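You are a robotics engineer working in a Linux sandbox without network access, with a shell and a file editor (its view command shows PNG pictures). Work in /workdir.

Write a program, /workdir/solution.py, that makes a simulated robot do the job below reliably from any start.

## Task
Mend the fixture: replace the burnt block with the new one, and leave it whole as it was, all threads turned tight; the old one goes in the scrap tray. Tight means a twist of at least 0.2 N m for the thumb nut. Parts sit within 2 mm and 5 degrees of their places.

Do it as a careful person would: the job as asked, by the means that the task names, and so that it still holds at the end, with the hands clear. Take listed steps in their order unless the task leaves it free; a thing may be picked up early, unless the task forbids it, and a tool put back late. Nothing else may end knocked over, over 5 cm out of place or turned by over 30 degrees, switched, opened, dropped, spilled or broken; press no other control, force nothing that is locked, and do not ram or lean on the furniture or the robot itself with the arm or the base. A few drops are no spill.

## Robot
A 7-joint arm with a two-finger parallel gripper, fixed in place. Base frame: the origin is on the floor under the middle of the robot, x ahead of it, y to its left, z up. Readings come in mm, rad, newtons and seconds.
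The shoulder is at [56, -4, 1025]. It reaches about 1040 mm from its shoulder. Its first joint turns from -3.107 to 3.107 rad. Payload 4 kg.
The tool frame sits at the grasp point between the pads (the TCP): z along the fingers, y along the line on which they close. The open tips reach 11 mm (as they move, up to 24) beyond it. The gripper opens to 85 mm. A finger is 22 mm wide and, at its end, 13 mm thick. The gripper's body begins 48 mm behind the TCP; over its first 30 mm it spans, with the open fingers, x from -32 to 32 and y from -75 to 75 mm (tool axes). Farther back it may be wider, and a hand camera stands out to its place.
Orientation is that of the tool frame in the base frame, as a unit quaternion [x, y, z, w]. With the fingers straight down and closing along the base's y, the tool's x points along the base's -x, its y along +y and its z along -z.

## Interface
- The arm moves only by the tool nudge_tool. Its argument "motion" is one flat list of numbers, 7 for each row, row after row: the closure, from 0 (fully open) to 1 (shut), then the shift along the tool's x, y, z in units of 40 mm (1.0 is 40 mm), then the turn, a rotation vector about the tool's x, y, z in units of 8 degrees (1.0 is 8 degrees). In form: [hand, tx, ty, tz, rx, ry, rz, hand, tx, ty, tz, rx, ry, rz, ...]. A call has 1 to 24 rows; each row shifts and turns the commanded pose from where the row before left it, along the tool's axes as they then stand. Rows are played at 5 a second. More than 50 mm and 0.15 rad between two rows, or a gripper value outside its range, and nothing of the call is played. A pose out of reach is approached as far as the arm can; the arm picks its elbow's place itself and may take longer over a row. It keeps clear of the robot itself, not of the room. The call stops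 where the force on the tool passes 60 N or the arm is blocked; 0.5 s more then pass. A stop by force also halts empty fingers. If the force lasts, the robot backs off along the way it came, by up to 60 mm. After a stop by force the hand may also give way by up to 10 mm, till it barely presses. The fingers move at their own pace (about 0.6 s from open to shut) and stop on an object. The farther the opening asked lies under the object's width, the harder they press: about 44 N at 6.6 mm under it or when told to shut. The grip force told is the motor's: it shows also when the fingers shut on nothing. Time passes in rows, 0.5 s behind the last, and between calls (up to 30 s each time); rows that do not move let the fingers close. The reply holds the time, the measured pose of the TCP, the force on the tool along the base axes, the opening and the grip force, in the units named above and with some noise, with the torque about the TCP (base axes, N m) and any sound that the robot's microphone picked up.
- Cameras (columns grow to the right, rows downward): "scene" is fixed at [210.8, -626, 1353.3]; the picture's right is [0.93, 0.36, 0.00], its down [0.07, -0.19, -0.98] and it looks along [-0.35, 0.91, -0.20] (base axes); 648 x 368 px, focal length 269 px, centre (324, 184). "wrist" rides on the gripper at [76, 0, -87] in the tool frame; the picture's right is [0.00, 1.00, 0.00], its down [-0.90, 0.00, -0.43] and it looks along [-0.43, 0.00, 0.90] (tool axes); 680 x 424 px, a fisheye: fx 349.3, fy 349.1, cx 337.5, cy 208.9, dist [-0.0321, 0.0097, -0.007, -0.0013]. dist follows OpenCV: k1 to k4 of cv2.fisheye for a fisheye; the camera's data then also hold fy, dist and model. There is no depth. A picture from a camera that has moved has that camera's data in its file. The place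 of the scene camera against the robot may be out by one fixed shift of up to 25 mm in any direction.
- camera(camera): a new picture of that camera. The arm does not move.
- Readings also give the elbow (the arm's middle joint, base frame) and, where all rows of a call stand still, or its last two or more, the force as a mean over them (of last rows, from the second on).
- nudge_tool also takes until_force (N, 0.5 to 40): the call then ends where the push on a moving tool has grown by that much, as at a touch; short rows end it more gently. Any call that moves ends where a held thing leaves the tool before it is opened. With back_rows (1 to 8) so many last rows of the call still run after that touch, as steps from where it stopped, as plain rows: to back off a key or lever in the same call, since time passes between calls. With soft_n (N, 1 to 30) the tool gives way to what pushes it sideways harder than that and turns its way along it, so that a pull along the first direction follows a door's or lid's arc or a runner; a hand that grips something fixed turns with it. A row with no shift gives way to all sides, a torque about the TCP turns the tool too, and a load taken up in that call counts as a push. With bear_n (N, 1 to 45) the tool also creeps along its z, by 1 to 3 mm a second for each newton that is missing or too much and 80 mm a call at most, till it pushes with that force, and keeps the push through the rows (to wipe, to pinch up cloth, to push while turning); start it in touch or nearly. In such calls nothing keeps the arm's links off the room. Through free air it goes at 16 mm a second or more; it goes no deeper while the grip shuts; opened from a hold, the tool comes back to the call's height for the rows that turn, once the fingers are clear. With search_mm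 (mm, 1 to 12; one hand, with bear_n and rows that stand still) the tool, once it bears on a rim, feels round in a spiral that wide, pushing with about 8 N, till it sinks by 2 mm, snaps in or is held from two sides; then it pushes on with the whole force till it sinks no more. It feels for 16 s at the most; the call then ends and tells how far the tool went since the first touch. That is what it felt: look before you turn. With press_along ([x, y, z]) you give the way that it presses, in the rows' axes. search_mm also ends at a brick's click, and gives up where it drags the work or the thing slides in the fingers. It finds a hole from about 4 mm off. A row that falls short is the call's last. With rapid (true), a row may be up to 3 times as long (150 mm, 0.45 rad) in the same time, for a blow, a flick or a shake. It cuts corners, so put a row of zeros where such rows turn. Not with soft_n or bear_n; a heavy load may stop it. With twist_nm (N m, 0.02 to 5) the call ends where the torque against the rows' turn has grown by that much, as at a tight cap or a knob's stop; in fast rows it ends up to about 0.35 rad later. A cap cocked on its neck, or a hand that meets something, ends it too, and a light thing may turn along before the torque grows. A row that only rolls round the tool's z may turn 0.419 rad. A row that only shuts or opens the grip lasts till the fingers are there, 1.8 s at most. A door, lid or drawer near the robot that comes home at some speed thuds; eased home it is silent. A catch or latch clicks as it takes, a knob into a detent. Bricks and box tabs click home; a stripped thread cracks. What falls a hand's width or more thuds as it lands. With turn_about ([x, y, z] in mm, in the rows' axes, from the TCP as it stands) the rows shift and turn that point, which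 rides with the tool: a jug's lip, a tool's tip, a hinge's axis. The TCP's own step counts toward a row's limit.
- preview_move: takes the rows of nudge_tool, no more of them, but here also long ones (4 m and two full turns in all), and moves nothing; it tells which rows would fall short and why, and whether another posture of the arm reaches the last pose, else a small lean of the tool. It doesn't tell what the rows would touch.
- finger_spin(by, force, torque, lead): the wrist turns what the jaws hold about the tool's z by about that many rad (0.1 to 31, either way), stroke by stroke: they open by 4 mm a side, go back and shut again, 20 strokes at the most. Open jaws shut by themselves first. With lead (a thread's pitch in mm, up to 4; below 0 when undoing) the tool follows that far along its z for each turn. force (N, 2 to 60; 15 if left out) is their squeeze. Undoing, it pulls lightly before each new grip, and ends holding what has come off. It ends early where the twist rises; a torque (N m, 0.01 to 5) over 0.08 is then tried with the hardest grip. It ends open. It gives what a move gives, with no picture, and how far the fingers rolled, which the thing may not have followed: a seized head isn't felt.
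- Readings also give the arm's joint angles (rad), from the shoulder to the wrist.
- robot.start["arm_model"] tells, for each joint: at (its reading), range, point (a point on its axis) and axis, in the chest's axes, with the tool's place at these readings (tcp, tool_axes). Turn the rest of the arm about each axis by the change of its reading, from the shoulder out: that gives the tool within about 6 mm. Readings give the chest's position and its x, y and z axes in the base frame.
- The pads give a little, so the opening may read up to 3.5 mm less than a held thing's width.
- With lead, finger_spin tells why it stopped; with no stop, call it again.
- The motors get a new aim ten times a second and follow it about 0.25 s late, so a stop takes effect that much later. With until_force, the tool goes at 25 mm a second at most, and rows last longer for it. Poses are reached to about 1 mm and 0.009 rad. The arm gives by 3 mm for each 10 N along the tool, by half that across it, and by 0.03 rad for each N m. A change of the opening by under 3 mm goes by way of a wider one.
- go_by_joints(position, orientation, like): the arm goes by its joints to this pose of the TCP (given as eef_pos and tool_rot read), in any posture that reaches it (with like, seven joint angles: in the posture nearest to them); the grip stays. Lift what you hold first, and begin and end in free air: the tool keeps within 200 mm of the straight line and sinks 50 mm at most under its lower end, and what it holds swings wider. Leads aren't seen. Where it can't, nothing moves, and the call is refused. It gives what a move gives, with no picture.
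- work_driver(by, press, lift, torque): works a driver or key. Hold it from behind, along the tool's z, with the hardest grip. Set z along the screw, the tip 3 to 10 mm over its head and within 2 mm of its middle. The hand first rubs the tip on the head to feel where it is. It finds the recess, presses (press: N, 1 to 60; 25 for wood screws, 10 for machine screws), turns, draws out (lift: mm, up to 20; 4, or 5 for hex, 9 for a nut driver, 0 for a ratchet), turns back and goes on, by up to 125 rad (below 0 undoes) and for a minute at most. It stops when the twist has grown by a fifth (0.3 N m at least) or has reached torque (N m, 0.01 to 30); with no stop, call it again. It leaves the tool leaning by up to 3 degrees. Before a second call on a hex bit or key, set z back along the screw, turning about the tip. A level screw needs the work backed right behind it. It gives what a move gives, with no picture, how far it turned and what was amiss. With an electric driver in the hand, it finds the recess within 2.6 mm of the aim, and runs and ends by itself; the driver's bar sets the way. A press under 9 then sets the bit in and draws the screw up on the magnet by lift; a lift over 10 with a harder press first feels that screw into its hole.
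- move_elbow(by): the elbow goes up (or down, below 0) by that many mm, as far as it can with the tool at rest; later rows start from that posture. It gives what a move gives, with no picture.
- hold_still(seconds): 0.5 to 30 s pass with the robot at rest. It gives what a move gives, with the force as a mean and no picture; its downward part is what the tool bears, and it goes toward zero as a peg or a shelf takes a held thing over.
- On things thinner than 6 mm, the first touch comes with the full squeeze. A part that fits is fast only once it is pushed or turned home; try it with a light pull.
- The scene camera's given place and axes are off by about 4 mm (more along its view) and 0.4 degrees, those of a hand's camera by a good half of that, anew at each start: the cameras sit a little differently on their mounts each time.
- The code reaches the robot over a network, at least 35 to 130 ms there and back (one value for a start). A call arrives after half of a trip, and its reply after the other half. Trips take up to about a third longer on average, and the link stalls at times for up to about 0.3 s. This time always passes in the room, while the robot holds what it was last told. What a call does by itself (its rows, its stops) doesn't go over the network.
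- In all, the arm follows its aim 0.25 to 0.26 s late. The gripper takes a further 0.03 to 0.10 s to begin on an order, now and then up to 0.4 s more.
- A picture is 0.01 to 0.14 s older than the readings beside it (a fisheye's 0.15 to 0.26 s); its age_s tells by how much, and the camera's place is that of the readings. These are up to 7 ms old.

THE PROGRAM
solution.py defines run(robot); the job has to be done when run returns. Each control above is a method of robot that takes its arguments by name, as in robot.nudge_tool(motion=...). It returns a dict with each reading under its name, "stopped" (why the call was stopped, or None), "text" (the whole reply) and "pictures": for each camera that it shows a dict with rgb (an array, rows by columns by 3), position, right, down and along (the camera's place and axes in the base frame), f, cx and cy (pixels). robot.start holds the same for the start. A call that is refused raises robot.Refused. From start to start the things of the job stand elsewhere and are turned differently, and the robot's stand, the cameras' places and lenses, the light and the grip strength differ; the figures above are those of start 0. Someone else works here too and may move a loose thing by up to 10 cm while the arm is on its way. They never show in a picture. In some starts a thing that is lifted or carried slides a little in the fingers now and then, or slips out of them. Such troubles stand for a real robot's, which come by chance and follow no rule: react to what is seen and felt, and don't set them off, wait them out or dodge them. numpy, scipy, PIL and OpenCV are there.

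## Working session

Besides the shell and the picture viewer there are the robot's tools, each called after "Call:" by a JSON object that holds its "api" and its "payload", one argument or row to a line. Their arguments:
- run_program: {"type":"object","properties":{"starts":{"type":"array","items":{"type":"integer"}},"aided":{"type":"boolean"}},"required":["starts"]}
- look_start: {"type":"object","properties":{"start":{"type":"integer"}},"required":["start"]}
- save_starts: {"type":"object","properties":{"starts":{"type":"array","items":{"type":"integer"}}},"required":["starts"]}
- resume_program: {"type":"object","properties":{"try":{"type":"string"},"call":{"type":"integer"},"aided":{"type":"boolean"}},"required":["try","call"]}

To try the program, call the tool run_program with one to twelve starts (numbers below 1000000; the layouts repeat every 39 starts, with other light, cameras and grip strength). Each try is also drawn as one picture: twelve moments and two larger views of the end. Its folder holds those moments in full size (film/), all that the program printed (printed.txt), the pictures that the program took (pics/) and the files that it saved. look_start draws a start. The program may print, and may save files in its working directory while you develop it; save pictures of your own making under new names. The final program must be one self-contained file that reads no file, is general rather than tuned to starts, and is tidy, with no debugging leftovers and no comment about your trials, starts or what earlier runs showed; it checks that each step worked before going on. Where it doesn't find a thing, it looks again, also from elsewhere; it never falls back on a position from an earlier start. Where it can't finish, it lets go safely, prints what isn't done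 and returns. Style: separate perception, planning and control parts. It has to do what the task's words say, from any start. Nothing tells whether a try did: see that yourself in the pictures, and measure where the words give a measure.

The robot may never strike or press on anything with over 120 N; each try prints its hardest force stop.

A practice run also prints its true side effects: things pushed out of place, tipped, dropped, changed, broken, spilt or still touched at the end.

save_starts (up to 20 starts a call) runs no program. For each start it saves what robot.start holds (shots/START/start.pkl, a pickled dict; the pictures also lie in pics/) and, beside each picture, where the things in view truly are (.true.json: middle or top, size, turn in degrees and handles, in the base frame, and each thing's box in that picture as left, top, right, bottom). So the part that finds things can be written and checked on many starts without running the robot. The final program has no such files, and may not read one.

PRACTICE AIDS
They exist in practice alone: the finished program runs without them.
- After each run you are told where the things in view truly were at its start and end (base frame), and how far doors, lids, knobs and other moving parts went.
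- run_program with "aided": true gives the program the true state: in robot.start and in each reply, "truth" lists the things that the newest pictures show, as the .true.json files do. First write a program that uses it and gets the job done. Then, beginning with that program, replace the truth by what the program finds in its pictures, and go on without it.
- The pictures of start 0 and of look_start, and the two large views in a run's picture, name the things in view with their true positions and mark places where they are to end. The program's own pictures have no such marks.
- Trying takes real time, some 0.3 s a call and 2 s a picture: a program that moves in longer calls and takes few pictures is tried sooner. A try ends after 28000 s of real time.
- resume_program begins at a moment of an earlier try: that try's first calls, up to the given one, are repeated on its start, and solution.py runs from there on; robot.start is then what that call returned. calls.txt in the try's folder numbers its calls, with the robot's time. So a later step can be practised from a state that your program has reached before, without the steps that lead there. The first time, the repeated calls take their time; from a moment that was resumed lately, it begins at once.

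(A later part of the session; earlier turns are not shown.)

```bash
cd /workdir && cat src/10_geometry.py src/20_models.py src/30_perception.py
```

```text
"""Mend the fixture: swap its burnt block for the new one and screw the clamp plate down again.

Lengths are in mm, angles in rad, poses are 4 x 4 matrices in the robot's base frame.
The parts of this file: geometry, models of the parts, perception, planning, control, the job.
"""
from collections import namedtuple

import cv2
import numpy as np
from scipy.spatial.transform import Rotation

# ----------------------------------------------------------------------------------------------
# Geometry
# ----------------------------------------------------------------------------------------------

UP = np.array([0.0, 0.0, 1.0])
DEG = np.pi / 180


def pose(place=(0, 0, 0), turn=(0, 0, 0)):
    """A pose from a place and a rotation vector or matrix."""
    turn = np.asarray(turn, float)
    result = np.eye(4)
    result[:3, :3] = turn if turn.ndim == 2 else Rotation.from_rotvec(turn).as_matrix()
    result[:3, 3] = place
    return result


def level(x, y, z, yaw=0.0):
    return pose((x, y, z), (0, 0, yaw))


def inverse(frame):
    return pose(-frame[:3, :3].T @ frame[:3, 3], frame[:3, :3].T)


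def apply(frame, points):
    return np.asarray(points, float) @ frame[:3, :3].T + frame[:3, 3]


def shifted(frame, shift):
    return pose(frame[:3, 3] + shift, frame[:3, :3])


def rotvec(matrix):
    return Rotation.from_matrix(matrix[:3, :3]).as_rotvec()


def heading(vector):
    return np.arctan2(vector[1], vector[0])


def tilt(frame):
    """The angle between a frame's z axis and the vertical, upward."""
    return np.arccos(np.clip(frame[2, 2], -1, 1))


def wrap(angle, period=2 * np.pi):
    return (angle + period / 2) % period - period / 2


def unit(vectors):
    return vectors / np.maximum(np.linalg.norm(vectors, axis=-1, keepdims=True), 1e-9)


def apart(a, b):
    """The level distance between two poses."""
    return np.hypot(*(a[:2, 3] - b[:2, 3]))


# ----------------------------------------------------------------------------------------------
# Models of the parts
#
# A loose part's frame lies in the middle of its underside, x along its length. The fixture's
# frame lies on its deck between the two studs, x along the plate, y toward the copper ring.
# ----------------------------------------------------------------------------------------------

STUD_X, STUD_TOP, PIN_TOP = 46.0, 26.0, 5.0
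PLATE_Z, NUT_Z, GUIDE_TOP = 5.9, 13.8, 7.0
DECK = (-75.0, 75.0, -22.0, 150.0)
DECK_HEIGHT = 35.0
RING = (0.0, 84.0, 0.8)
WINDOW_X, WINDOW_Y = 11.6, 9.7
PITCH, THREAD_LENGTH = 1.0, 6.5
TRAY_FLOOR, TRAY_RIM = 4.0, 30.0
FINGER_REACH, FINGER_WIDTH, FINGER_THICKNESS = 23.5, 22.0, 13.0


def circle(centre, radius, count):
    """Points and tangents along a level circle."""
    angles = (np.arange(count) + 0.5) * 2 * np.pi / count
    spokes = np.column_stack([np.cos(angles), np.sin(angles), np.zeros(count)])
    return np.array(centre) + radius * spokes, np.cross(UP, spokes)


def line(start, end, spacing):
    """Points and tangents along a straight edge, without its corners."""
    start, way = np.array(start, float), np.subtract(end, start)
    count = max(2, int(np.linalg.norm(way) / spacing))
    return start + np.linspace(0, 1, count + 2)[1:-1, None] * way, np.tile(unit(way), (count, 1))


def rectangle(x0, x1, y0, y1, z, spacing):
    corners = [(x0, y0, z), (x1, y0, z), (x1, y1, z), (x0, y1, z)]
    return [line(corners[i - 1], corners[i], spacing) for i in range(4)]


def rim(radius, z, side):
    """A circle round the z axis that is an edge only on its near (1) or its far (-1) side."""
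    points, tangents = circle((0, 0, z), radius, 48)
    return points, tangents, side * np.cross(tangents, UP)


def box(x0, x1, y0, y1, z0, z1):
    """A convex solid as outward normals and their offsets."""
    return np.vstack([np.eye(3), -np.eye(3)]), np.array([x1, y1, z1, -x0, -y0, -z0], float)


def drum(radius, z0, z1, x=0.0):
    spokes = circle((0, 0, 0), 1.0, 16)[0]
    return np.vstack([spokes, UP, -UP]), np.r_[radius + x * spokes[:, 0], z1, -z0]


class Shape:
    """The edges by which a rigid thing is seen and the convex solids with which it hides."""

    def __init__(self, edges, solids):
        self.points = np.vstack([edge[0] for edge in edges] or [np.zeros((0, 3))])
        self.tangents = np.vstack([edge[1] for edge in edges] or [np.zeros((0, 3))])
        self.facing = np.vstack([edge[2] if len(edge) > 2 else 0 * edge[0] for edge in edges] or [np.zeros((0, 3))])
        self.solids = solids

    def distances(self, points):
        """About how far each point is from the solids; below 0 inside."""
        return np.min([(points @ normals.T - offsets).max(1) for normals, offsets in self.solids], axis=0)

    def hides(self, eye, points):
        """Which points cannot be seen from the eye; all in the shape's own frame."""
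        hidden = np.zeros(len(points), bool)
        for normals, offsets in self.solids:
            rate = (eye - points) @ normals.T + 1e-9
            crossing = (offsets - 0.3 - points @ normals.T) / rate
            hidden |= np.where(rate < 0, crossing, 0).max(1) < np.where(rate > 0, crossing, 1).min(1)
        return hidden

    def skin(self):
        """Points about 1 mm apart on the outside of a part's solids, and their normals."""
        grid = np.mgrid[-60:61, -18:19, 0:27].reshape(3, -1).T
        depth, outward = np.full(len(grid), np.inf), np.zeros(grid.shape)
        for normals, offsets in self.solids:
            heights = grid @ normals.T - offsets
            nearer = heights.max(1) < depth
            depth[nearer], outward[nearer] = heights.max(1)[nearer], normals[heights.argmax(1)[nearer]]
        outer = np.abs(depth + 0.4) < 0.5
        return (grid - depth[:, None] * outward)[outer], outward[outer]


def fixture_shape():
    """The fixture as it is met, with the plate and the nuts on."""
    edges = [circle(RING, 21.8, 40), circle(RING, 8.0, 20)]
    solids = [box(-60, 60, -18, 18, 0, NUT_Z - 0.3), box(-11, 11, -9, 9, 0, 23)]
    for side in (-1, 1):
        edges.append(circle((side * STUD_X, 0, NUT_Z + 16.8), 3.45, 16))
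        edges.append(line((-32, side * 17.9, NUT_Z - 0.1), (32, side * 17.9, NUT_Z - 0.1), 3))
        solids.append(drum(13.5, NUT_Z + 7, NUT_Z + 16.6, side * STUD_X))
        for y in (32.15, 105.15):
            edges += rectangle(side * 45.1, side * 54.85, y, y + 29.7, GUIDE_TOP, 3)
    return Shape(edges, solids)


def bare_fixture_shape():
    """The deck with its foot, guides, studs, collars and pins."""
    solids = [box(*DECK, -DECK_HEIGHT, 0), box(-91, 91, -5, 133, -DECK_HEIGHT, 4 - DECK_HEIGHT),
              box(-45, 45, 135, 145, 0, GUIDE_TOP)]
    for side in (-1, 1):
        solids += [box(side * 50 - 5, side * 50 + 5, y, y + 30, 0, GUIDE_TOP) for y in (32, 105)]
        solids += [drum(3, 0, STUD_TOP, side * STUD_X), drum(8, 0, PLATE_Z - 0.3, side * STUD_X),
                   drum(1.8, 0, PIN_TOP, side * 19)]
    return Shape([], solids)


def nut_shape():
    edges = [circle((0, 0, 16.9), 3.65, 32), rim(13.4, 16.9, 1), rim(13.85, 16.3, -1), rim(13.8, 8.2, 1),
             circle((0, 0, 0), 3.4, 16), circle((0, 0, 0), 7.5, 24)]
    return Shape(edges, [drum(13.2, 8.2, 16.3), drum(7.5, 0, 8.7)])


def plate_shape():
    edges = rectangle(-59.9, 59.9, -17.9, 17.9, 7.8, 3) + rectangle(-59.9, 59.9, -17.9, 17.9, 0.1, 3)
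    edges += rectangle(-WINDOW_X, WINDOW_X, -WINDOW_Y, WINDOW_Y, 7.8, 2)
    edges += [circle((side * STUD_X, 0, 7.8), 3.7, 20) for side in (-1, 1)]
    return Shape(edges, [box(-60, 60, -18, 18, 0, 7.8)])


def block_shape():
    edges = rectangle(-26, 26, -11, 11, 6, 2) + rectangle(-26, 26, -11, 11, 0, 2)
    for side in (-1, 1):
        edges += [circle((side * 19, 0, z), 2.45, 14) for z in (0, 6)]
        edges.append(line((side * 10.9, -7, 6), (side * 10.9, 7, 6), 2))
        points, tangents = line((side * 10.95, -7, 19), (side * 10.95, 7, 19), 2)
        edges.append((points, tangents, np.tile((-side, 0, 0), (len(points), 1))))
    prongs = [drum(1.5, 19, 26, side * 4.5) for side in (-1, 1)]
    return Shape(edges, [box(-26, 26, -11, 11, 0, 6), box(-11, 11, -9, 9, 5, 19.2), *prongs])


def tray_shape():
    walls = [box(x - 2, x + 2, -75, 75, 0, TRAY_RIM) for x in (-58, 58)]
    return Shape([], walls + [box(-60, 60, y - 2, y + 2, 0, TRAY_RIM) for y in (-73, 73)])


def hand_shape(gap):
    """The fingers with their links and the gripper's body, in the tool frame."""
    inner = gap / 2
    tip = FINGER_REACH - 12 * (gap / 85) ** 3
    solids = [box(-34, 34, -75, 75, -90, -46)]
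    for y0, y1, x, z in ((inner - 1.5, inner + 15, 12.5, tip + 1), (inner + 3, inner + 45, 21, tip - 26)):
        solids += [box(-x, x, y0, y1, -50, z), box(-x, x, -y1, -y0, -50, z)]
    return Shape([], solids)


class Kind:
    """How a kind of part looks and how it is gripped.

    outline: length and width as seen from above, at the height 'seen_at'; top: its height;
    colour: ranges of hue in degrees, saturation and value; symmetry: the turn about z after
    which it is the same; widths: what the fingers span across and along it; tips: how far over
    its underside the fingertips end; settles: the slope at which it may be let go.
    """

    def __init__(self, shape, outline, seen_at, top, colour, symmetry, widths=(), tips=0.0, settles=0.0):
        self.shape, self.outline, self.seen_at, self.top = shape, outline, seen_at, top
        self.colour, self.symmetry, self.widths, self.tips = colour, symmetry, widths, tips
        self.settles = settles
        self.skin, self.normals = shape.skin()


RED = ((-25, 13), (0.40, 1), (0.15, 1))
ORANGE = ((14, 46), (0.50, 1), (0.20, 1))
YELLOW = ((32, 70), (0.50, 1), (0.20, 1))
LEMON = ((39, 70), (0.50, 1), (0.05, 1))
COPPER = ((0, 70), (0.10, 1), (0.10, 1))
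BROWN = ((-40, 45), (0.10, 0.75), (0.03, 0.45))
BLUE = ((203, 245), (0.22, 1), (0.12, 1))
TEAL = ((130, 203), (0.15, 1), (0.10, 1))
GREY = ((-60, 300), (0, 0.24), (0.22, 1))

FIXTURE, BARE_FIXTURE = fixture_shape(), bare_fixture_shape()
NUT = Kind(nut_shape(), (25, 25), 13, 17, RED, 0, (27,), 3.5, 12 * DEG)
PLATE = Kind(plate_shape(), (120, 36), 8, 8, GREY, np.pi, (36,), -6.0, 8 * DEG)
RAIL = Kind(Shape([], [box(-WINDOW_X, WINDOW_X, WINDOW_Y, 18, 0, 7.8)]), (23, 8), 8, 8, GREY, np.pi, settles=8 * DEG)
BESIDE_RAIL = Shape([], [box(x0, x1, -18, y1, 0, 7.8) for x0, x1, y1 in
                         ((-60, -WINDOW_X, 18), (WINDOW_X, 60, 18), (-60, 60, -WINDOW_Y))])
NEW_BLOCK = Kind(block_shape(), (52, 22), 6, 26, ORANGE, np.pi, (18, 22), 7.5, 25 * DEG)
OLD_BLOCK = Kind(block_shape(), (52, 22), 6, 26, BROWN, np.pi, (18, 22), 7.5, np.pi)
TRAY = Kind(tray_shape(), (120, 150), TRAY_RIM, TRAY_RIM, YELLOW, np.pi)

# ----------------------------------------------------------------------------------------------
# Perception
# ----------------------------------------------------------------------------------------------

MOUNT_DOUBT = np.array([3.0, 3.0, 4.0, 0.005, 0.005, 0.005])
EDGE_CONTRAST = 7.0


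class View:
    """One picture of the fisheye hand camera, with the places of the camera and the tool."""

    def __init__(self, picture, tool, gap, mount_error):
        self.rgb = picture["rgb"].astype(np.float32)
        self.hsv = cv2.cvtColor(cv2.GaussianBlur(self.rgb, (0, 0), 0.7) / 255, cv2.COLOR_RGB2HSV)
        axes = np.column_stack([picture["right"], picture["down"], picture["along"]])
        self.stated = pose(picture["position"], rotvec(axes))
        self.camera = self.stated @ mount_error
        self.focal = np.array([picture["f"], picture["fy"]])
        self.centre = np.array([picture["cx"], picture["cy"]])
        self.lens = np.r_[np.asarray(picture["dist"])[::-1], 1.0]
        self.tool, self.hand = tool, hand_shape(gap)

    def pixels(self, local):
        """Pixels of points given in the camera's frame."""
        radius = np.hypot(local[..., 0], local[..., 1])
        angle = np.minimum(np.arctan2(radius, local[..., 2]), 1.3)
        scale = angle * np.polyval(self.lens, angle ** 2) / np.maximum(radius, 1e-9)
        return local[..., :2] * scale[..., None] * self.focal + self.centre

    def project(self, points):
        return self.pixels(apply(inverse(self.camera), points))

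    def ray(self, pixels):
        offset = (np.asarray(pixels) - self.centre) / self.focal
        angle = bent = np.minimum(np.linalg.norm(offset, axis=-1, keepdims=True), 1.2)
        for _ in range(8):
            angle = bent / np.polyval(self.lens, angle ** 2)
        return np.concatenate([unit(offset) * np.sin(angle), np.cos(angle)], axis=-1) @ self.camera[:3, :3].T

    def inside(self, pixels):
        size = np.array(self.rgb.shape[1::-1])
        in_lens = np.linalg.norm((pixels - self.centre) / self.focal, axis=-1) < 0.97
        return in_lens & np.all((pixels > 4) & (pixels < size - 5), axis=-1)

    def sees(self, points, things=()):
        """Which points are in the picture and behind neither the hand nor one of the things."""
        seen = self.inside(self.project(points))
        for shape, place in [(self.hand, self.tool), *things]:
            local = inverse(place)
            seen &= ~shape.hides(apply(local, self.camera[:3, 3]), apply(local, points))
        return seen

    def mask(self, colour):
        (hue0, hue1), (sat0, sat1), (val0, val1) = colour
        hue, sat, val = cv2.split(self.hsv)
        hit = (hue - hue0) % 360 <= hue1 - hue0
        hit &= (sat >= sat0) & (sat <= sat1) & (val >= val0) & (val <= val1 + 0.01)
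        return hit.astype(np.float32)

    def share(self, colour, points, things=()):
        """The share of the points in sight that show the colour; 0 if hardly any is in sight."""
        seen = self.sees(points, things)
        if seen.mean() < 0.2:
            return 0.0
        return float(sample(self.mask(colour), self.project(points[seen])[None]).mean())


def sample(image, pixels, smooth=cv2.INTER_LINEAR):
    return cv2.remap(image, pixels.astype(np.float32), None, smooth)


def edges_in_sight(view, shape, place, others):
    eye = apply(inverse(place), view.camera[:3, 3])
    facing = ((eye - shape.points) * shape.facing).sum(1) >= 0
    return facing & view.sees(apply(place, shape.points), [(shape, place), *others])


def edge_normals(view, in_camera, points, tangents):
    pixels = view.pixels(apply(in_camera, points))
    along = unit(view.pixels(apply(in_camera, points + 0.1 * tangents)) - pixels)
    return pixels, along[:, ::-1] * [1, -1]


def nearest_edges(view, pixels, normals, reach):
    """For each pixel, the offset along its normal to the clearest edge near it, and its contrast."""
    steps = np.arange(-reach - 1.5, reach + 1.6, 0.5)
    lines = pixels[:, None] + steps[:, None] * normals[:, None]
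    beside = 0.7 * normals[:, None, ::-1] * [1, -1]
    profile = sum(sample(view.rgb, lines + k * beside, cv2.INTER_CUBIC) for k in (-1, 0, 1)) / 3
    slope = np.linalg.norm(profile[:, 2:] - profile[:, :-2], axis=2)
    before, here, after, steps = slope[:, :-2], slope[:, 1:-1], slope[:, 2:], steps[2:-2]
    peaks = np.where((here >= before) & (here >= after), here, 0)
    best = np.arange(len(pixels)), (peaks * np.exp(-(steps / reach) ** 2)).argmax(1)
    bend = np.minimum(before[best] - 2 * here[best] + after[best], -1e-6)
    return steps[best[1]] + np.clip(0.25 * (before[best] - after[best]) / bend, -0.5, 0.5), peaks[best]


def match_edges(view, shape, in_camera, reach, others):
    """The shape's edge points in sight, where the picture shows them, and how clearly."""
    seen = edges_in_sight(view, shape, view.camera @ in_camera, others)
    if not seen.any():
        return np.zeros((0, 3)), np.zeros((0, 2)), np.zeros((0, 2)), np.zeros(0)
    pixels, normals = edge_normals(view, in_camera, shape.points[seen], shape.tangents[seen])
    offsets, contrast = nearest_edges(view, pixels, normals, reach)
    weights = np.clip(contrast / EDGE_CONTRAST - 1, 0, 1)
    return shape.points[seen], pixels + offsets[:, None] * normals, normals, weights


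def fit_edges(views, shape, in_camera, doubt, reaches, others=()):
    """Least squares over unknowns x, expected 0 +- doubt, that lay a shape's edges on the views'.

    in_camera(x, view) is the shape's pose in that camera. Returns x and the share of the edge
    points in sight that ended on an edge of the picture.
    """
    def misses(x):
        return np.concatenate([((view.pixels(apply(in_camera(x, view), points)) - found) * normals).sum(1)
                               for view, (points, found, normals, _) in zip(views, matches)])

    x = np.zeros(len(doubt))
    for reach in reaches:
        matches = [match_edges(view, shape, in_camera(x, view), reach, others) for view in views]
        clear = np.concatenate([match[3] for match in matches])
        if len(clear) < 20:
            return x, 0.0
        miss = misses(x)
        slopes = np.column_stack([(misses(x + 1e-3 * step) - miss) / 1e-3 for step in np.diag(doubt)])
        for _ in range(4):
            weighted = slopes.T * (clear / (1 + (miss / (0.25 * reach)) ** 2))
            step = -np.linalg.solve(weighted @ slopes + np.eye(len(x)), weighted @ miss + x / doubt)
            x, miss = x + step * doubt, miss + slopes @ step
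    return x, float(np.mean(clear * (np.abs(miss) < 1.0)))


def nudged(place, x):
    """A pose shifted by x[:3] and turned by x[3:] about its origin, along the outer frame's axes."""
    return pose(place[:3, 3] + x[:3], pose(turn=x[3:])[:3, :3] @ place[:3, :3])


def fit_pose(views, shape, guess, doubt, others=(), reaches=(5, 3, 2, 2)):
    """The pose near the guess that suits the views best, and the share of edges that agree."""
    x, support = fit_edges(views, shape, lambda x, view: inverse(view.camera) @ nudged(guess, x),
                           np.array(doubt, float), reaches, others)
    return nudged(guess, x), support


def find_fixture(view):
    """Poses at which the view shows two red nuts, the copper ring and the blue deck, best first."""
    count, _, stats, centres = cv2.connectedComponentsWithStats(view.mask(RED).astype(np.uint8))
    largest = sorted(range(1, count), key=lambda i: -stats[i, cv2.CC_STAT_AREA])[:12]
    rays = [view.ray(centres[i]) for i in largest if stats[i, cv2.CC_STAT_AREA] > 40]
    drops = [ray / -ray[2] for ray in rays if ray[2] < -0.3]
    ring, deck = circle(RING, 15, 16)[0], circle(RING, 34, 16)[0]
    found = []
    for left in drops:
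        for right in drops:
            depth = 2 * STUD_X / max(np.linalg.norm(right - left), 1e-6)
            if not 80 < depth < 900:
                continue
            middle = view.camera[:3, 3] + depth * (left + right) / 2 - (NUT_Z + 12) * UP
            guess = level(*middle, heading(right - left))
            if min(view.share(COPPER, apply(guess, ring)), view.share(BLUE, apply(guess, deck))) > 0.5:
                found.append(fit_pose([view], FIXTURE, guess, (8, 8, 20, 1e-4, 1e-4, 0.1), (), (6, 4, 3, 2, 2)))
    return [place for place, support in sorted(found, key=lambda f: -f[1]) if support > 0.5]


def calibrate(views, guess):
    """The fixture's pose and the error of the camera's stated place, from views all round it."""
    def fixture(x):
        return nudged(guess, np.r_[x[:3], 0, 0, x[3]])

    def in_camera(x, view):
        return inverse(view.stated @ pose(x[4:7], x[7:])) @ fixture(x)

    doubt = np.r_[10, 10, 10, 0.05, MOUNT_DOUBT]
    x, support = fit_edges(views, FIXTURE, in_camera, doubt, (14, 12, 9, 7, 5, 3, 2, 2))
    return fixture(x), pose(x[4:7], x[7:]), support
```

```bash
cd /workdir && cat src/35_parts.py src/40_planning.py
```

```text
def outline_kernel(outline, yaw, scale):
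    """A filter that rewards colour inside a turned rectangle and punishes it in a band round it."""
    half, band = np.array(outline) / 2, 9.0
    reach = int(np.linalg.norm(half + band) / scale) + 1
    x, y = np.meshgrid(*[np.arange(-reach, reach + 1) * scale] * 2)
    beyond = np.maximum(np.abs(x * np.cos(yaw) + y * np.sin(yaw)) - half[0],
                        np.abs(y * np.cos(yaw) - x * np.sin(yaw)) - half[1])
    inner, outer = beyond < 0, (beyond > 3) & (beyond < band)
    return (inner / inner.sum() - 0.7 * outer / outer.sum()).astype(np.float32)


def colour_patches(view, mask, kind, floor, middle, radius):
    """Level poses on the floor, near the middle, where the mask has a patch of the kind's outline."""
    scale = 3.0 if kind is TRAY else 1.5
    steps = np.arange(-radius, radius + 1, scale)
    x, y = np.meshgrid(middle[0] + steps, middle[1] + steps)
    pixels = view.project(np.dstack([x, y, np.full_like(x, floor + kind.seen_at)]))
    top_view = sample(mask, pixels) * view.inside(pixels)
    yaws = np.arange(0, max(kind.symmetry, 0.01), 7.5 * DEG)
    scores = np.array([cv2.filter2D(top_view, -1, outline_kernel(kind.outline, yaw, scale),
                                    borderType=cv2.BORDER_CONSTANT) for yaw in yaws])
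    best, found = scores.max(0), []
    while best.max() > 0.35 and len(found) < 4:
        at = np.unravel_index(best.argmax(), best.shape)
        found.append(level(x[at], y[at], floor, yaws[scores[:, at[0], at[1]].argmax()]))
        best[np.hypot(x - x[at], y - y[at]) < 0.8 * min(kind.outline)] = 0
    return found


def find_tray(view, floor, middle, radius, things):
    """The tray's pose: a yellow patch of its size that is yellow all along the inside of its rim."""
    inner = np.vstack([edge[0] for edge in rectangle(-48, 48, -62, 62, TRAY_RIM, 8)])
    patches = colour_patches(view, view.mask(YELLOW), TRAY, floor, middle, radius)
    return next((patch for patch in patches if view.share(YELLOW, apply(patch, inner), things) > 0.85), None)


def filled_area(view, tray):
    """How many square mm of the tray's floor a dark thing covers."""
    points = np.array([(x, y, TRAY_FLOOR + 8) for x in range(-50, 51, 2) for y in range(-64, 65, 2)])
    points = apply(tray, points)
    return 4 * view.sees(points).sum() * (1 - view.share(YELLOW, points))


def fit_resting(views, kind, guess, others=()):
    """The best pose near a guess that keeps its height and slope, and its edge support."""
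    doubt = (4, 4, 0.3, 0.003, 0.003, 0.1 if kind.symmetry else 1e-4)
    starts = [(0, 0), (2.5, 0), (-2.5, 0), (0, 2.5), (0, -2.5)]
    fits = [fit_pose(views, kind.shape, shifted(guess, (x, y, 0)), doubt, others) for x, y in starts]
    return max(fits, key=lambda fit: fit[1])


def likeness(view, kind, fixture):
    """A mask of the kind's colour, lit or shaded, without the tray and at half strength on the ring."""
    hue, saturation, (_, brightest) = kind.colour
    outline = view.project(apply(fixture, circle(RING, 23, 24)[0]))
    ring = cv2.fillConvexPoly(np.ones(view.rgb.shape[:2], np.float32), np.int32(outline.round()), 0.5)
    return view.mask((hue, saturation, (0.05, brightest))) * (1 - view.mask(LEMON)) * ring


def evidence(view, mask, height, others):
    """A picture that is 1 on the mask, -1 off it and 0 where that height is hidden."""
    rows, columns = view.rgb.shape[:2]
    pixels = np.stack(np.meshgrid(np.arange(2, columns, 4), np.arange(2, rows, 4)), axis=-1)
    rays, eye = view.ray(pixels.reshape(-1, 2)), view.camera[:3, 3]
    seen = view.sees(eye + rays * (height - eye[2]) / np.minimum(rays[:, 2:], -0.1), others)
    seen = cv2.resize(seen.reshape(pixels.shape[:2]).astype(np.float32), (columns, rows))
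    return cv2.GaussianBlur((2 * mask - 1) * seen, (0, 0), 1.5)


def edge_field(view):
    """For each pixel a vector as long as an edge near it is clear, at twice the angle of its normal."""
    across, down = (cv2.Sobel(view.rgb, cv2.CV_32F, k, 1 - k) / 4 for k in (1, 0))
    field = np.dstack([(across ** 2 - down ** 2).sum(2), (2 * across * down).sum(2)])
    strength = (across ** 2 + down ** 2).sum(2, keepdims=True) + (2 * EDGE_CONTRAST) ** 2
    return cv2.GaussianBlur(field / strength, (0, 0), 2.0)


def outline_poses(views, masks, kind, near, others):
    """Poses of any slope near a point that suit the views' masks and edges, best first.

    The plate's steep faces mirror what is round them, so their colour counts only in its favour.
    """
    chance, middle = np.random.default_rng(0), kind.skin.mean(0)
    some, few = chance.choice(len(kind.skin), 250), chance.choice(len(kind.shape.points), 100)
    pictures = [evidence(view, mask, near[2], others) for view, mask in zip(views, masks)]
    fields = [edge_field(view) for view in views]

    def scores(places, turns):
        axes = turns.as_matrix().transpose(0, 2, 1)
        spots, faces = (kind.skin[some] - middle) @ axes + places[:, None], kind.normals[some] @ axes
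        edges, ways = (kind.shape.points[few] - middle) @ axes + places[:, None], kind.shape.tangents[few] @ axes
        least, total = np.where((faces[..., 2] < 0.5) & (kind is PLATE), -0.1, -1.0), 0
        for view, picture, field in zip(views, pictures, fields):
            area = (faces @ unit(view.camera[:3, 3] - places)[:, :, None])[..., 0].clip(0)
            total += (np.maximum(sample(picture, view.project(spots)), least) * area).mean(1)
            pixels = view.project(edges)
            x, y = np.moveaxis(unit(view.project(edges + ways) - pixels), -1, 0)
            total += (sample(field, pixels) * np.dstack([y * y - x * x, -2 * x * y])).sum(2).mean(1)
        return total

    places = near + chance.normal(0, 8, (4000, 3))
    angles = chance.uniform(-np.pi, np.pi, (4000, 3)) * (1, 0.05 if kind is PLATE else 0.5, 1)
    turns = Rotation.from_euler("xyz", angles)
    kept = np.argsort(-scores(places, turns))[:40]
    for stride in np.geomspace(1, 0.05, 16):
        parents = np.repeat(kept, 24)
        strides = stride * np.tile(np.linspace(0, 1, 24), len(kept))[:, None]
        places = places[parents] + 6 * strides * chance.normal(size=(len(parents), 3))
        swings = strides * chance.normal(size=(len(parents), 3)) * (0.5, *[12 / kind.outline[0]] * 2)
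        turns = turns[parents] * Rotation.from_rotvec(swings)
        marks = scores(places, turns)
        kept = marks.reshape(-1, 24).argmax(1) + 24 * np.arange(len(kept))
    outline_poses.marks = np.sort(marks[kept])[::-1]  # dev
    return [pose(places[i], turns[i].as_matrix()) @ pose(-middle) for i in kept[np.argsort(-marks[kept])]]


def find_lying(views, masks, kind, near, others):
    """The pose of a part that lies near a point in any way at all, or None."""
    fits = [fit_pose(views, kind.shape, start, (2, 2, 2, 0.06, 0.06, 0.06), others)
            for start in outline_poses(views, masks, kind, near, others)[:6]]
    place, support = max(fits, key=lambda fit: fit[1])
    coloured = apply(place, kind.skin[(kind.normals @ place[2, :3] > 0.5) | (kind is not PLATE)][None, ::5])
    cover = sorted(sample(mask, view.project(coloured)).mean() for view, mask in zip(views, masks))
    note("lying", outline_poses.marks[:3], support, round(tilt(place) / DEG), np.array(cover))
    if support < 0.55 or cover[-2] < 0.55:
        return None
    return place @ pose((0, 0, kind.top), (np.pi, 0, 0)) if kind is PLATE and tilt(place) > np.pi / 2 else place


def slid(grip, x):
    """A held part's pose in the tool frame after a shift and a turn about the middle of the grip."""
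    middle = pose((0, 0, FINGER_REACH - 6))
    return middle @ nudged(inverse(middle) @ grip, np.array(x, float))


def fit_held(view, kind, grip, reaches=(4, 3, 2, 2)):
    """The held part's pose in the tool frame, near the given one, and its edge support."""
    doubt = np.array([0.6, 0.5, 3.0, 0.005, 0.02, 0.01])
    x, support = fit_edges([view], kind.shape, lambda x, v: inverse(v.camera) @ v.tool @ slid(grip, x),
                           doubt, reaches)
    return slid(grip, x), support


def find_grip(view, kind, grip):
    """The pose to which a held part has slid or swung between the pads, and its edge support."""
    def best(starts):
        return max((fit_held(view, kind, start) for start in starts), key=lambda fit: fit[1])

    found = best(slid(grip, (0, 0, z, 0, 0, 0)) for z in (0, 2, -2, 4, 6, 8))
    if found[1] > 0.7:
        return found
    starts = [slid(grip, (x, 0, z, 0, swing * DEG, 0))
              for x in range(-8, 9, 2) for z in (-3, 0, 3, 6, 9, 12) for swing in range(-30, 31, 6)]
    starts.sort(key=lambda start: -fit_held(view, kind, start, (3,))[1])
    wider = best(starts[:8])
    return wider if wider[1] > found[1] + 0.12 else found
# ----------------------------------------------------------------------------------------------
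# Planning
# ----------------------------------------------------------------------------------------------

SWEEP = 135 * DEG
BEARING_LIMIT = 150 * DEG
LEAN_RANGE, ROLL_LIMIT = (-25 * DEG, 50 * DEG), 25 * DEG


def tool_down(place, camera_heading, lean=0.0):
    """The tool pointing down, its camera on the side given; with lean the fingers swing that way."""
    return level(*place, camera_heading) @ pose(turn=(np.pi, 0, 0)) @ pose(turn=(0, lean, 0))


def slanted(place, camera_heading, lean, roll):
    """The tool leaned and also rolled, so that one finger comes lower than the other."""
    return tool_down(place, camera_heading) @ pose(turn=(roll, 0, 0)) @ pose(turn=(0, lean, 0))


SLANTS = np.array([slanted((0, 0, 0), 0, lean, roll) for lean in np.linspace(*LEAN_RANGE, 16)
                   for roll in np.linspace(-ROLL_LIMIT, ROLL_LIMIT, 11)])


class Reach:
    """Which poses the arm can take, judged from its model."""

    def __init__(self, start):
        model = start["arm_model"]
        joints = np.array(model["point"])
        self.shoulder = np.array(start["chest position"]) + [*joints[0, :2], joints[1, 2]]
        self.length = np.linalg.norm(joints[3] - joints[1]) + np.linalg.norm(joints[5] - joints[3]) - 8
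        self.hand = np.linalg.norm(joints[5] - model["tcp"])

    def outward(self, place):
        return heading(place - self.shoulder)

    def bearing(self, tool):
        """Where the camera stands, counted from straight outward; the wrist ends near a half turn."""
        return wrap(heading(tool[:3, 0]) - self.outward(tool[:3, 3]))

    def allows(self, tool):
        return np.linalg.norm(apply(tool, (0, 0, -self.hand)) - self.shoulder) <= self.length

    def is_easy(self, tool):
        """Whether a slanted pose is well within what the wrist and the elbow can do."""
        span = np.linalg.norm(apply(tool, (0, 0, -self.hand)) - self.shoulder)
        pointing = tool[:2, 2] @ unit((tool[:3, 3] - self.shoulder)[:2])
        return 330 < span < self.length - 5 and pointing > -0.3 and abs(self.bearing(tool)) < SWEEP

    def leaned(self, tool):
        """The pose, leaned toward the robot about the fingertips as far as the reach demands."""
        tips = apply(tool, (0, 0, FINGER_REACH))
        axis = unit(np.cross(tips - self.shoulder, UP))
        for angle in np.arange(0, 45, 0.5) * DEG:
            turned = pose(tips, axis * angle) @ shifted(tool, -tips)
            if self.allows(turned):
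                break
        return turned


def grasps(kind, place, floor, reach, bearing):
    """The ways to grip a part as (tool pose, width), with the bearing to aim for if it is round."""
    tips = max(place[2, 3] + kind.tips, floor + 1.5)
    point = np.r_[apply(place, (0, 0, max(kind.tips, 0) + 3))[:2], tips + FINGER_REACH]
    if not kind.symmetry:
        ways = [(reach.outward(point) + bearing + k * 15 * DEG, kind.widths[0]) for k in range(-6, 7)]
    else:
        ways = [(heading(place[:3, 0]) + k * np.pi / 2 + half, width)
                for k, width in enumerate(kind.widths) for half in (0, np.pi)]
    tools = [(tool_down(point, way), width) for way, width in ways]
    return [(reach.leaned(tool), width) for tool, width in tools if abs(reach.bearing(tool)) < BEARING_LIMIT]


def outside_of_hand():
    """Points on the outside of the hand's half at y > 0: those that move with the finger, and the others."""
    x, y, back = np.meshgrid(np.linspace(-1, 1, 5), np.linspace(0, 1, 4), np.arange(0, 31, 5))
    outer = (np.abs(x) == 1) | (y % 1 == 0) | (back == 0)
    thickness = FINGER_THICKNESS + 0.12 * back
    finger = np.stack([x * FINGER_WIDTH / 2, y * thickness, FINGER_REACH - back], axis=-1)[outer]
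    links = [(x, y, FINGER_REACH - back) for x in (-17, 0, 17)
             for y, back in ((22, 32), (8, 42), (32, 42), (14, 56), (40, 56))]
    body = [(x, y, z) for x in (-36, 36) for y in range(6, 80, 14) for z in (-46, -62, -80)]
    body += [(106, y, -70) for y in (0, 16, 32)]
    body += [point for z in (-100, -120, -140) for point in circle((0, 0, z), 54, 20)[0][:10]]
    return np.vstack([finger, links]), np.array(body)


FINGER_POINTS, BODY_POINTS = outside_of_hand()


def hand_points(gap):
    """Points on the outside of the hand at this opening, in the tool frame."""
    half = np.vstack([FINGER_POINTS + (0, gap / 2, 0), BODY_POINTS])
    return np.vstack([half, half * (1, -1, 1)])


def finger_room(tool, gap, obstacles):
    """The least distance, up to 10 mm, from the hand at this opening to the obstacles."""
    points = hand_points(gap)
    return min(10, *(shape.distances(apply(inverse(place) @ tool, points)).min() for shape, place in obstacles))


def is_among(tool, others):
    """Whether the fingers would stand about as they do in one of the other tool poses."""
    tips = pose((0, 0, FINGER_REACH))
    changes = [inverse(other @ tips) @ tool @ tips for other in others]
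    return any(np.linalg.norm(change[:3, 3]) < 5 and min(abs(change[1, 1]), change[2, 2]) > 0.98 for change in changes)


Pinch = namedtuple("Pinch", "cost tool opening width gripped_place")


def contact(kind, grip):
    """How the pads meet a part that has this pose in the tool frame.

    Gives the middle and the width of what is between them, how far within their edges they
    touch it, and the angle by which the two touches are askew.
    """
    points = apply(grip, kind.skin)
    insets = np.minimum(FINGER_WIDTH / 2 - np.abs(points[:, 0]), FINGER_REACH - points[:, 2])
    points, insets = points[insets > -1.5], insets[insets > -1.5]
    if len(points) < 50:
        return 0.0, 0.0, -10.0, 0.0
    ends = points[:, 1].min(), points[:, 1].max()
    touches = [np.abs(points[:, 1] - end) < 0.7 for end in ends]
    skew = np.arccos(unit(points[touches[1]].mean(0) - points[touches[0]].mean(0))[1])
    return np.mean(ends), np.ptp(ends), min(insets[touch].max() for touch in touches), skew


def righting(kind, grip, width):
    """The slanted tool that lets a held part go best, and by how much that is then still too steep."""
    ups = SLANTS[:, 2, :3].T
    overhang = (apply(grip, kind.skin[::20]) @ ups).min(0) - (hand_points(width + 9)[::3] @ ups).min(0)
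    steep = np.maximum(np.arccos(np.clip(grip[:3, 2] @ ups, -1, 1)) - kind.settles, 0)
    best = np.argmin(steep + 0.2 * np.arccos(-ups[2].clip(-1, 1)) + 0.1 * np.maximum(overhang - 5, 0))
    return SLANTS[best], steep[best]


def plan_pinch(kind, place, obstacles, reach, failed, spare=8.0):
    """The best Pinch for a part that the usual grip does not suit, or None."""
    def judge(choice):
        spoke, aligned, lean, along, depth = choice
        spoke = np.round(spoke / (np.pi / 2)) * np.pi / 2 if kind.symmetry else spoke
        axis = place[:3, :3] @ (np.cos(spoke), np.sin(spoke), 0)
        roll = np.clip(-np.arcsin(np.clip(axis[2], -1, 1)) * min(aligned, 1), -ROLL_LIMIT, ROLL_LIMIT)
        tool = slanted(middle, heading(axis) + np.pi / 2, lean, roll) @ pose((along, 0, depth - FINGER_REACH))
        centre, width, inset, skew = contact(kind, inverse(tool) @ place)
        tool = tool @ pose((0, centre, 0))
        if inset < -1 or width > 60 or not reach.is_easy(tool) or is_among(tool, failed):
            return 1e3, choice, None
        room = min(finger_room(tool, gap, obstacles) for gap in (width, width + spare))
        lack = max(0.4 - room, 0) + max(1.5 - inset, 0) + max(skew / DEG - 24, 0) / 4
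        cost = 8 * righting(kind, inverse(tool) @ place, width)[1] + 6 * skew + 1.5 * np.arccos(-tool[2, 2])
        cost += 5 * lack + 0.1 * abs(along) - min(inset, 5) - 1.5 * min(room, 2)
        return cost, choice, None if lack else Pinch(cost, tool, width + spare, width, place)

    chance, middle = np.random.default_rng(0), apply(place, kind.skin.mean(0))
    obstacles = [(shape, at) for shape, at in obstacles if shape.distances(apply(inverse(at), [middle])) < 150]
    low = np.array([0, 0, LEAN_RANGE[0], -kind.outline[0] / 2, -8])
    high = np.array([2 * np.pi, 2, LEAN_RANGE[1], kind.outline[0] / 2, 20])
    ways = sorted(map(judge, chance.uniform(low, high, (2000, 5))), key=lambda way: way[0])[:10]
    for stride in np.geomspace(0.12, 0.01, 8):
        broods = [np.clip(chance.normal(way[1], stride * (high - low), (25, 5)), low, high) for way in ways]
        ways = [min([way, *map(judge, brood)], key=lambda way: way[0]) for way, brood in zip(ways, broods)]
    note("pinches", " ".join(f"{w[0]:.1f}{'x' * (w[2] is None)}" for w in ways))
    return cheapest(way[2] for way in ways)


def cheapest(pinches):
    return min(filter(None, pinches), key=lambda pinch: pinch.cost, default=None)


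def plan_upending(place, obstacles, reach, failed):
    """For a steeply leaning plate: a Pinch whose closing stands it on its low edge, or None."""
    side = -np.sign(place[2, 1])
    pivot = apply(place, (0, side * 18, 0))
    stood = level(*pivot, heading(place[:3, 0])) @ pose(turn=(-side * np.pi / 2, 0, 0)) @ pose((0, -side * 18, 0))
    high_corner = apply(place, (0, -side * 18, 0))
    opening = 2 * np.hypot(*(high_corner - pivot)[:2]) + 18
    tools = [tool_down(np.r_[apply(stood, (along, 0, 4))[:2], high_corner[2] - depth + FINGER_REACH],
                       heading(place[:3, 0]) + half)
             for along in sorted(range(-36, 37, 2), key=abs) for depth in (12, 9, 6) for half in (0, np.pi)]
    for tool in tools:
        room = min(finger_room(tool, gap, obstacles) for gap in np.linspace(8, opening, 6))
        if room > 1.5 and reach.is_easy(tool) and not is_among(tool, failed):
            return Pinch(0.0, tool, opening, PLATE.top, stood)
    return None


def plan_plate_pinch(place, obstacles, reach, failed):
    """A Pinch that upends the plate, spans it, or takes a rail with one finger's corner in the window."""
    upending = plan_upending(place, obstacles, reach, failed) if tilt(place) > 42 * DEG else None
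    if upending:
        return upending
    rails = [plan_pinch(RAIL, equal, obstacles + [(BESIDE_RAIL, equal)], reach, failed, 3.5)
             for equal in equal_places(PLATE, place)]
    return cheapest([plan_pinch(PLATE, place, obstacles, reach, failed), *rails])


def plan_lay_out(kind, grip, width, rest, obstacles, reach, bearing):
    """The tool pose that brings a pinched part to a flat place, as upright as may be."""
    tool = righting(kind, grip, width)[0]
    points = apply(tool @ grip, kind.skin)
    tool = shifted(tool, -np.r_[points[:, :2].mean(0), points[:, 2].min()])
    lengthwise = heading((tool @ grip)[:3, 0])
    spots = [rest] if kind is not NEW_BLOCK else [shifted(rest, shift) for shift in circle((0, 0, 0), 15, 6)[0]]
    tools = [spot @ level(0, 0, 0, yaw * DEG - lengthwise) @ tool
             for spot in spots for yaw in range(0, 360, 180 if kind is PLATE else 15)]
    thrift = 4.0 if kind is PLATE else 0.5
    return max(tools, key=lambda way: 30 * reach.is_easy(way) - thrift * abs(reach.bearing(way) - bearing)
               + finger_room(shifted(way, 6 * UP), width + 9, obstacles))


def squared_up(kind, grip):
    """A part's pose in the tool frame once the pads have brought it to their middle and their planes."""
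    across = grip[1, :3] * (np.abs(grip[1, :3]) == np.abs(grip[1, :3]).max() if kind.symmetry else [1, 1, 0])
    turn = np.cross(grip[:3, :3] @ unit(across), (0, 1, 0))
    grip = slid(grip, (0, 0, 0, *turn))
    return shifted(grip, (0, -apply(grip, (0, 0, kind.top / 2))[1], 0))


def equal_places(kind, place):
    """The poses in which a part looks and works as it does in this one."""
    step = kind.symmetry or 10 * DEG
    return [place @ level(0, 0, 0, yaw) for yaw in np.arange(0, 2 * np.pi - 0.01, step)]
```

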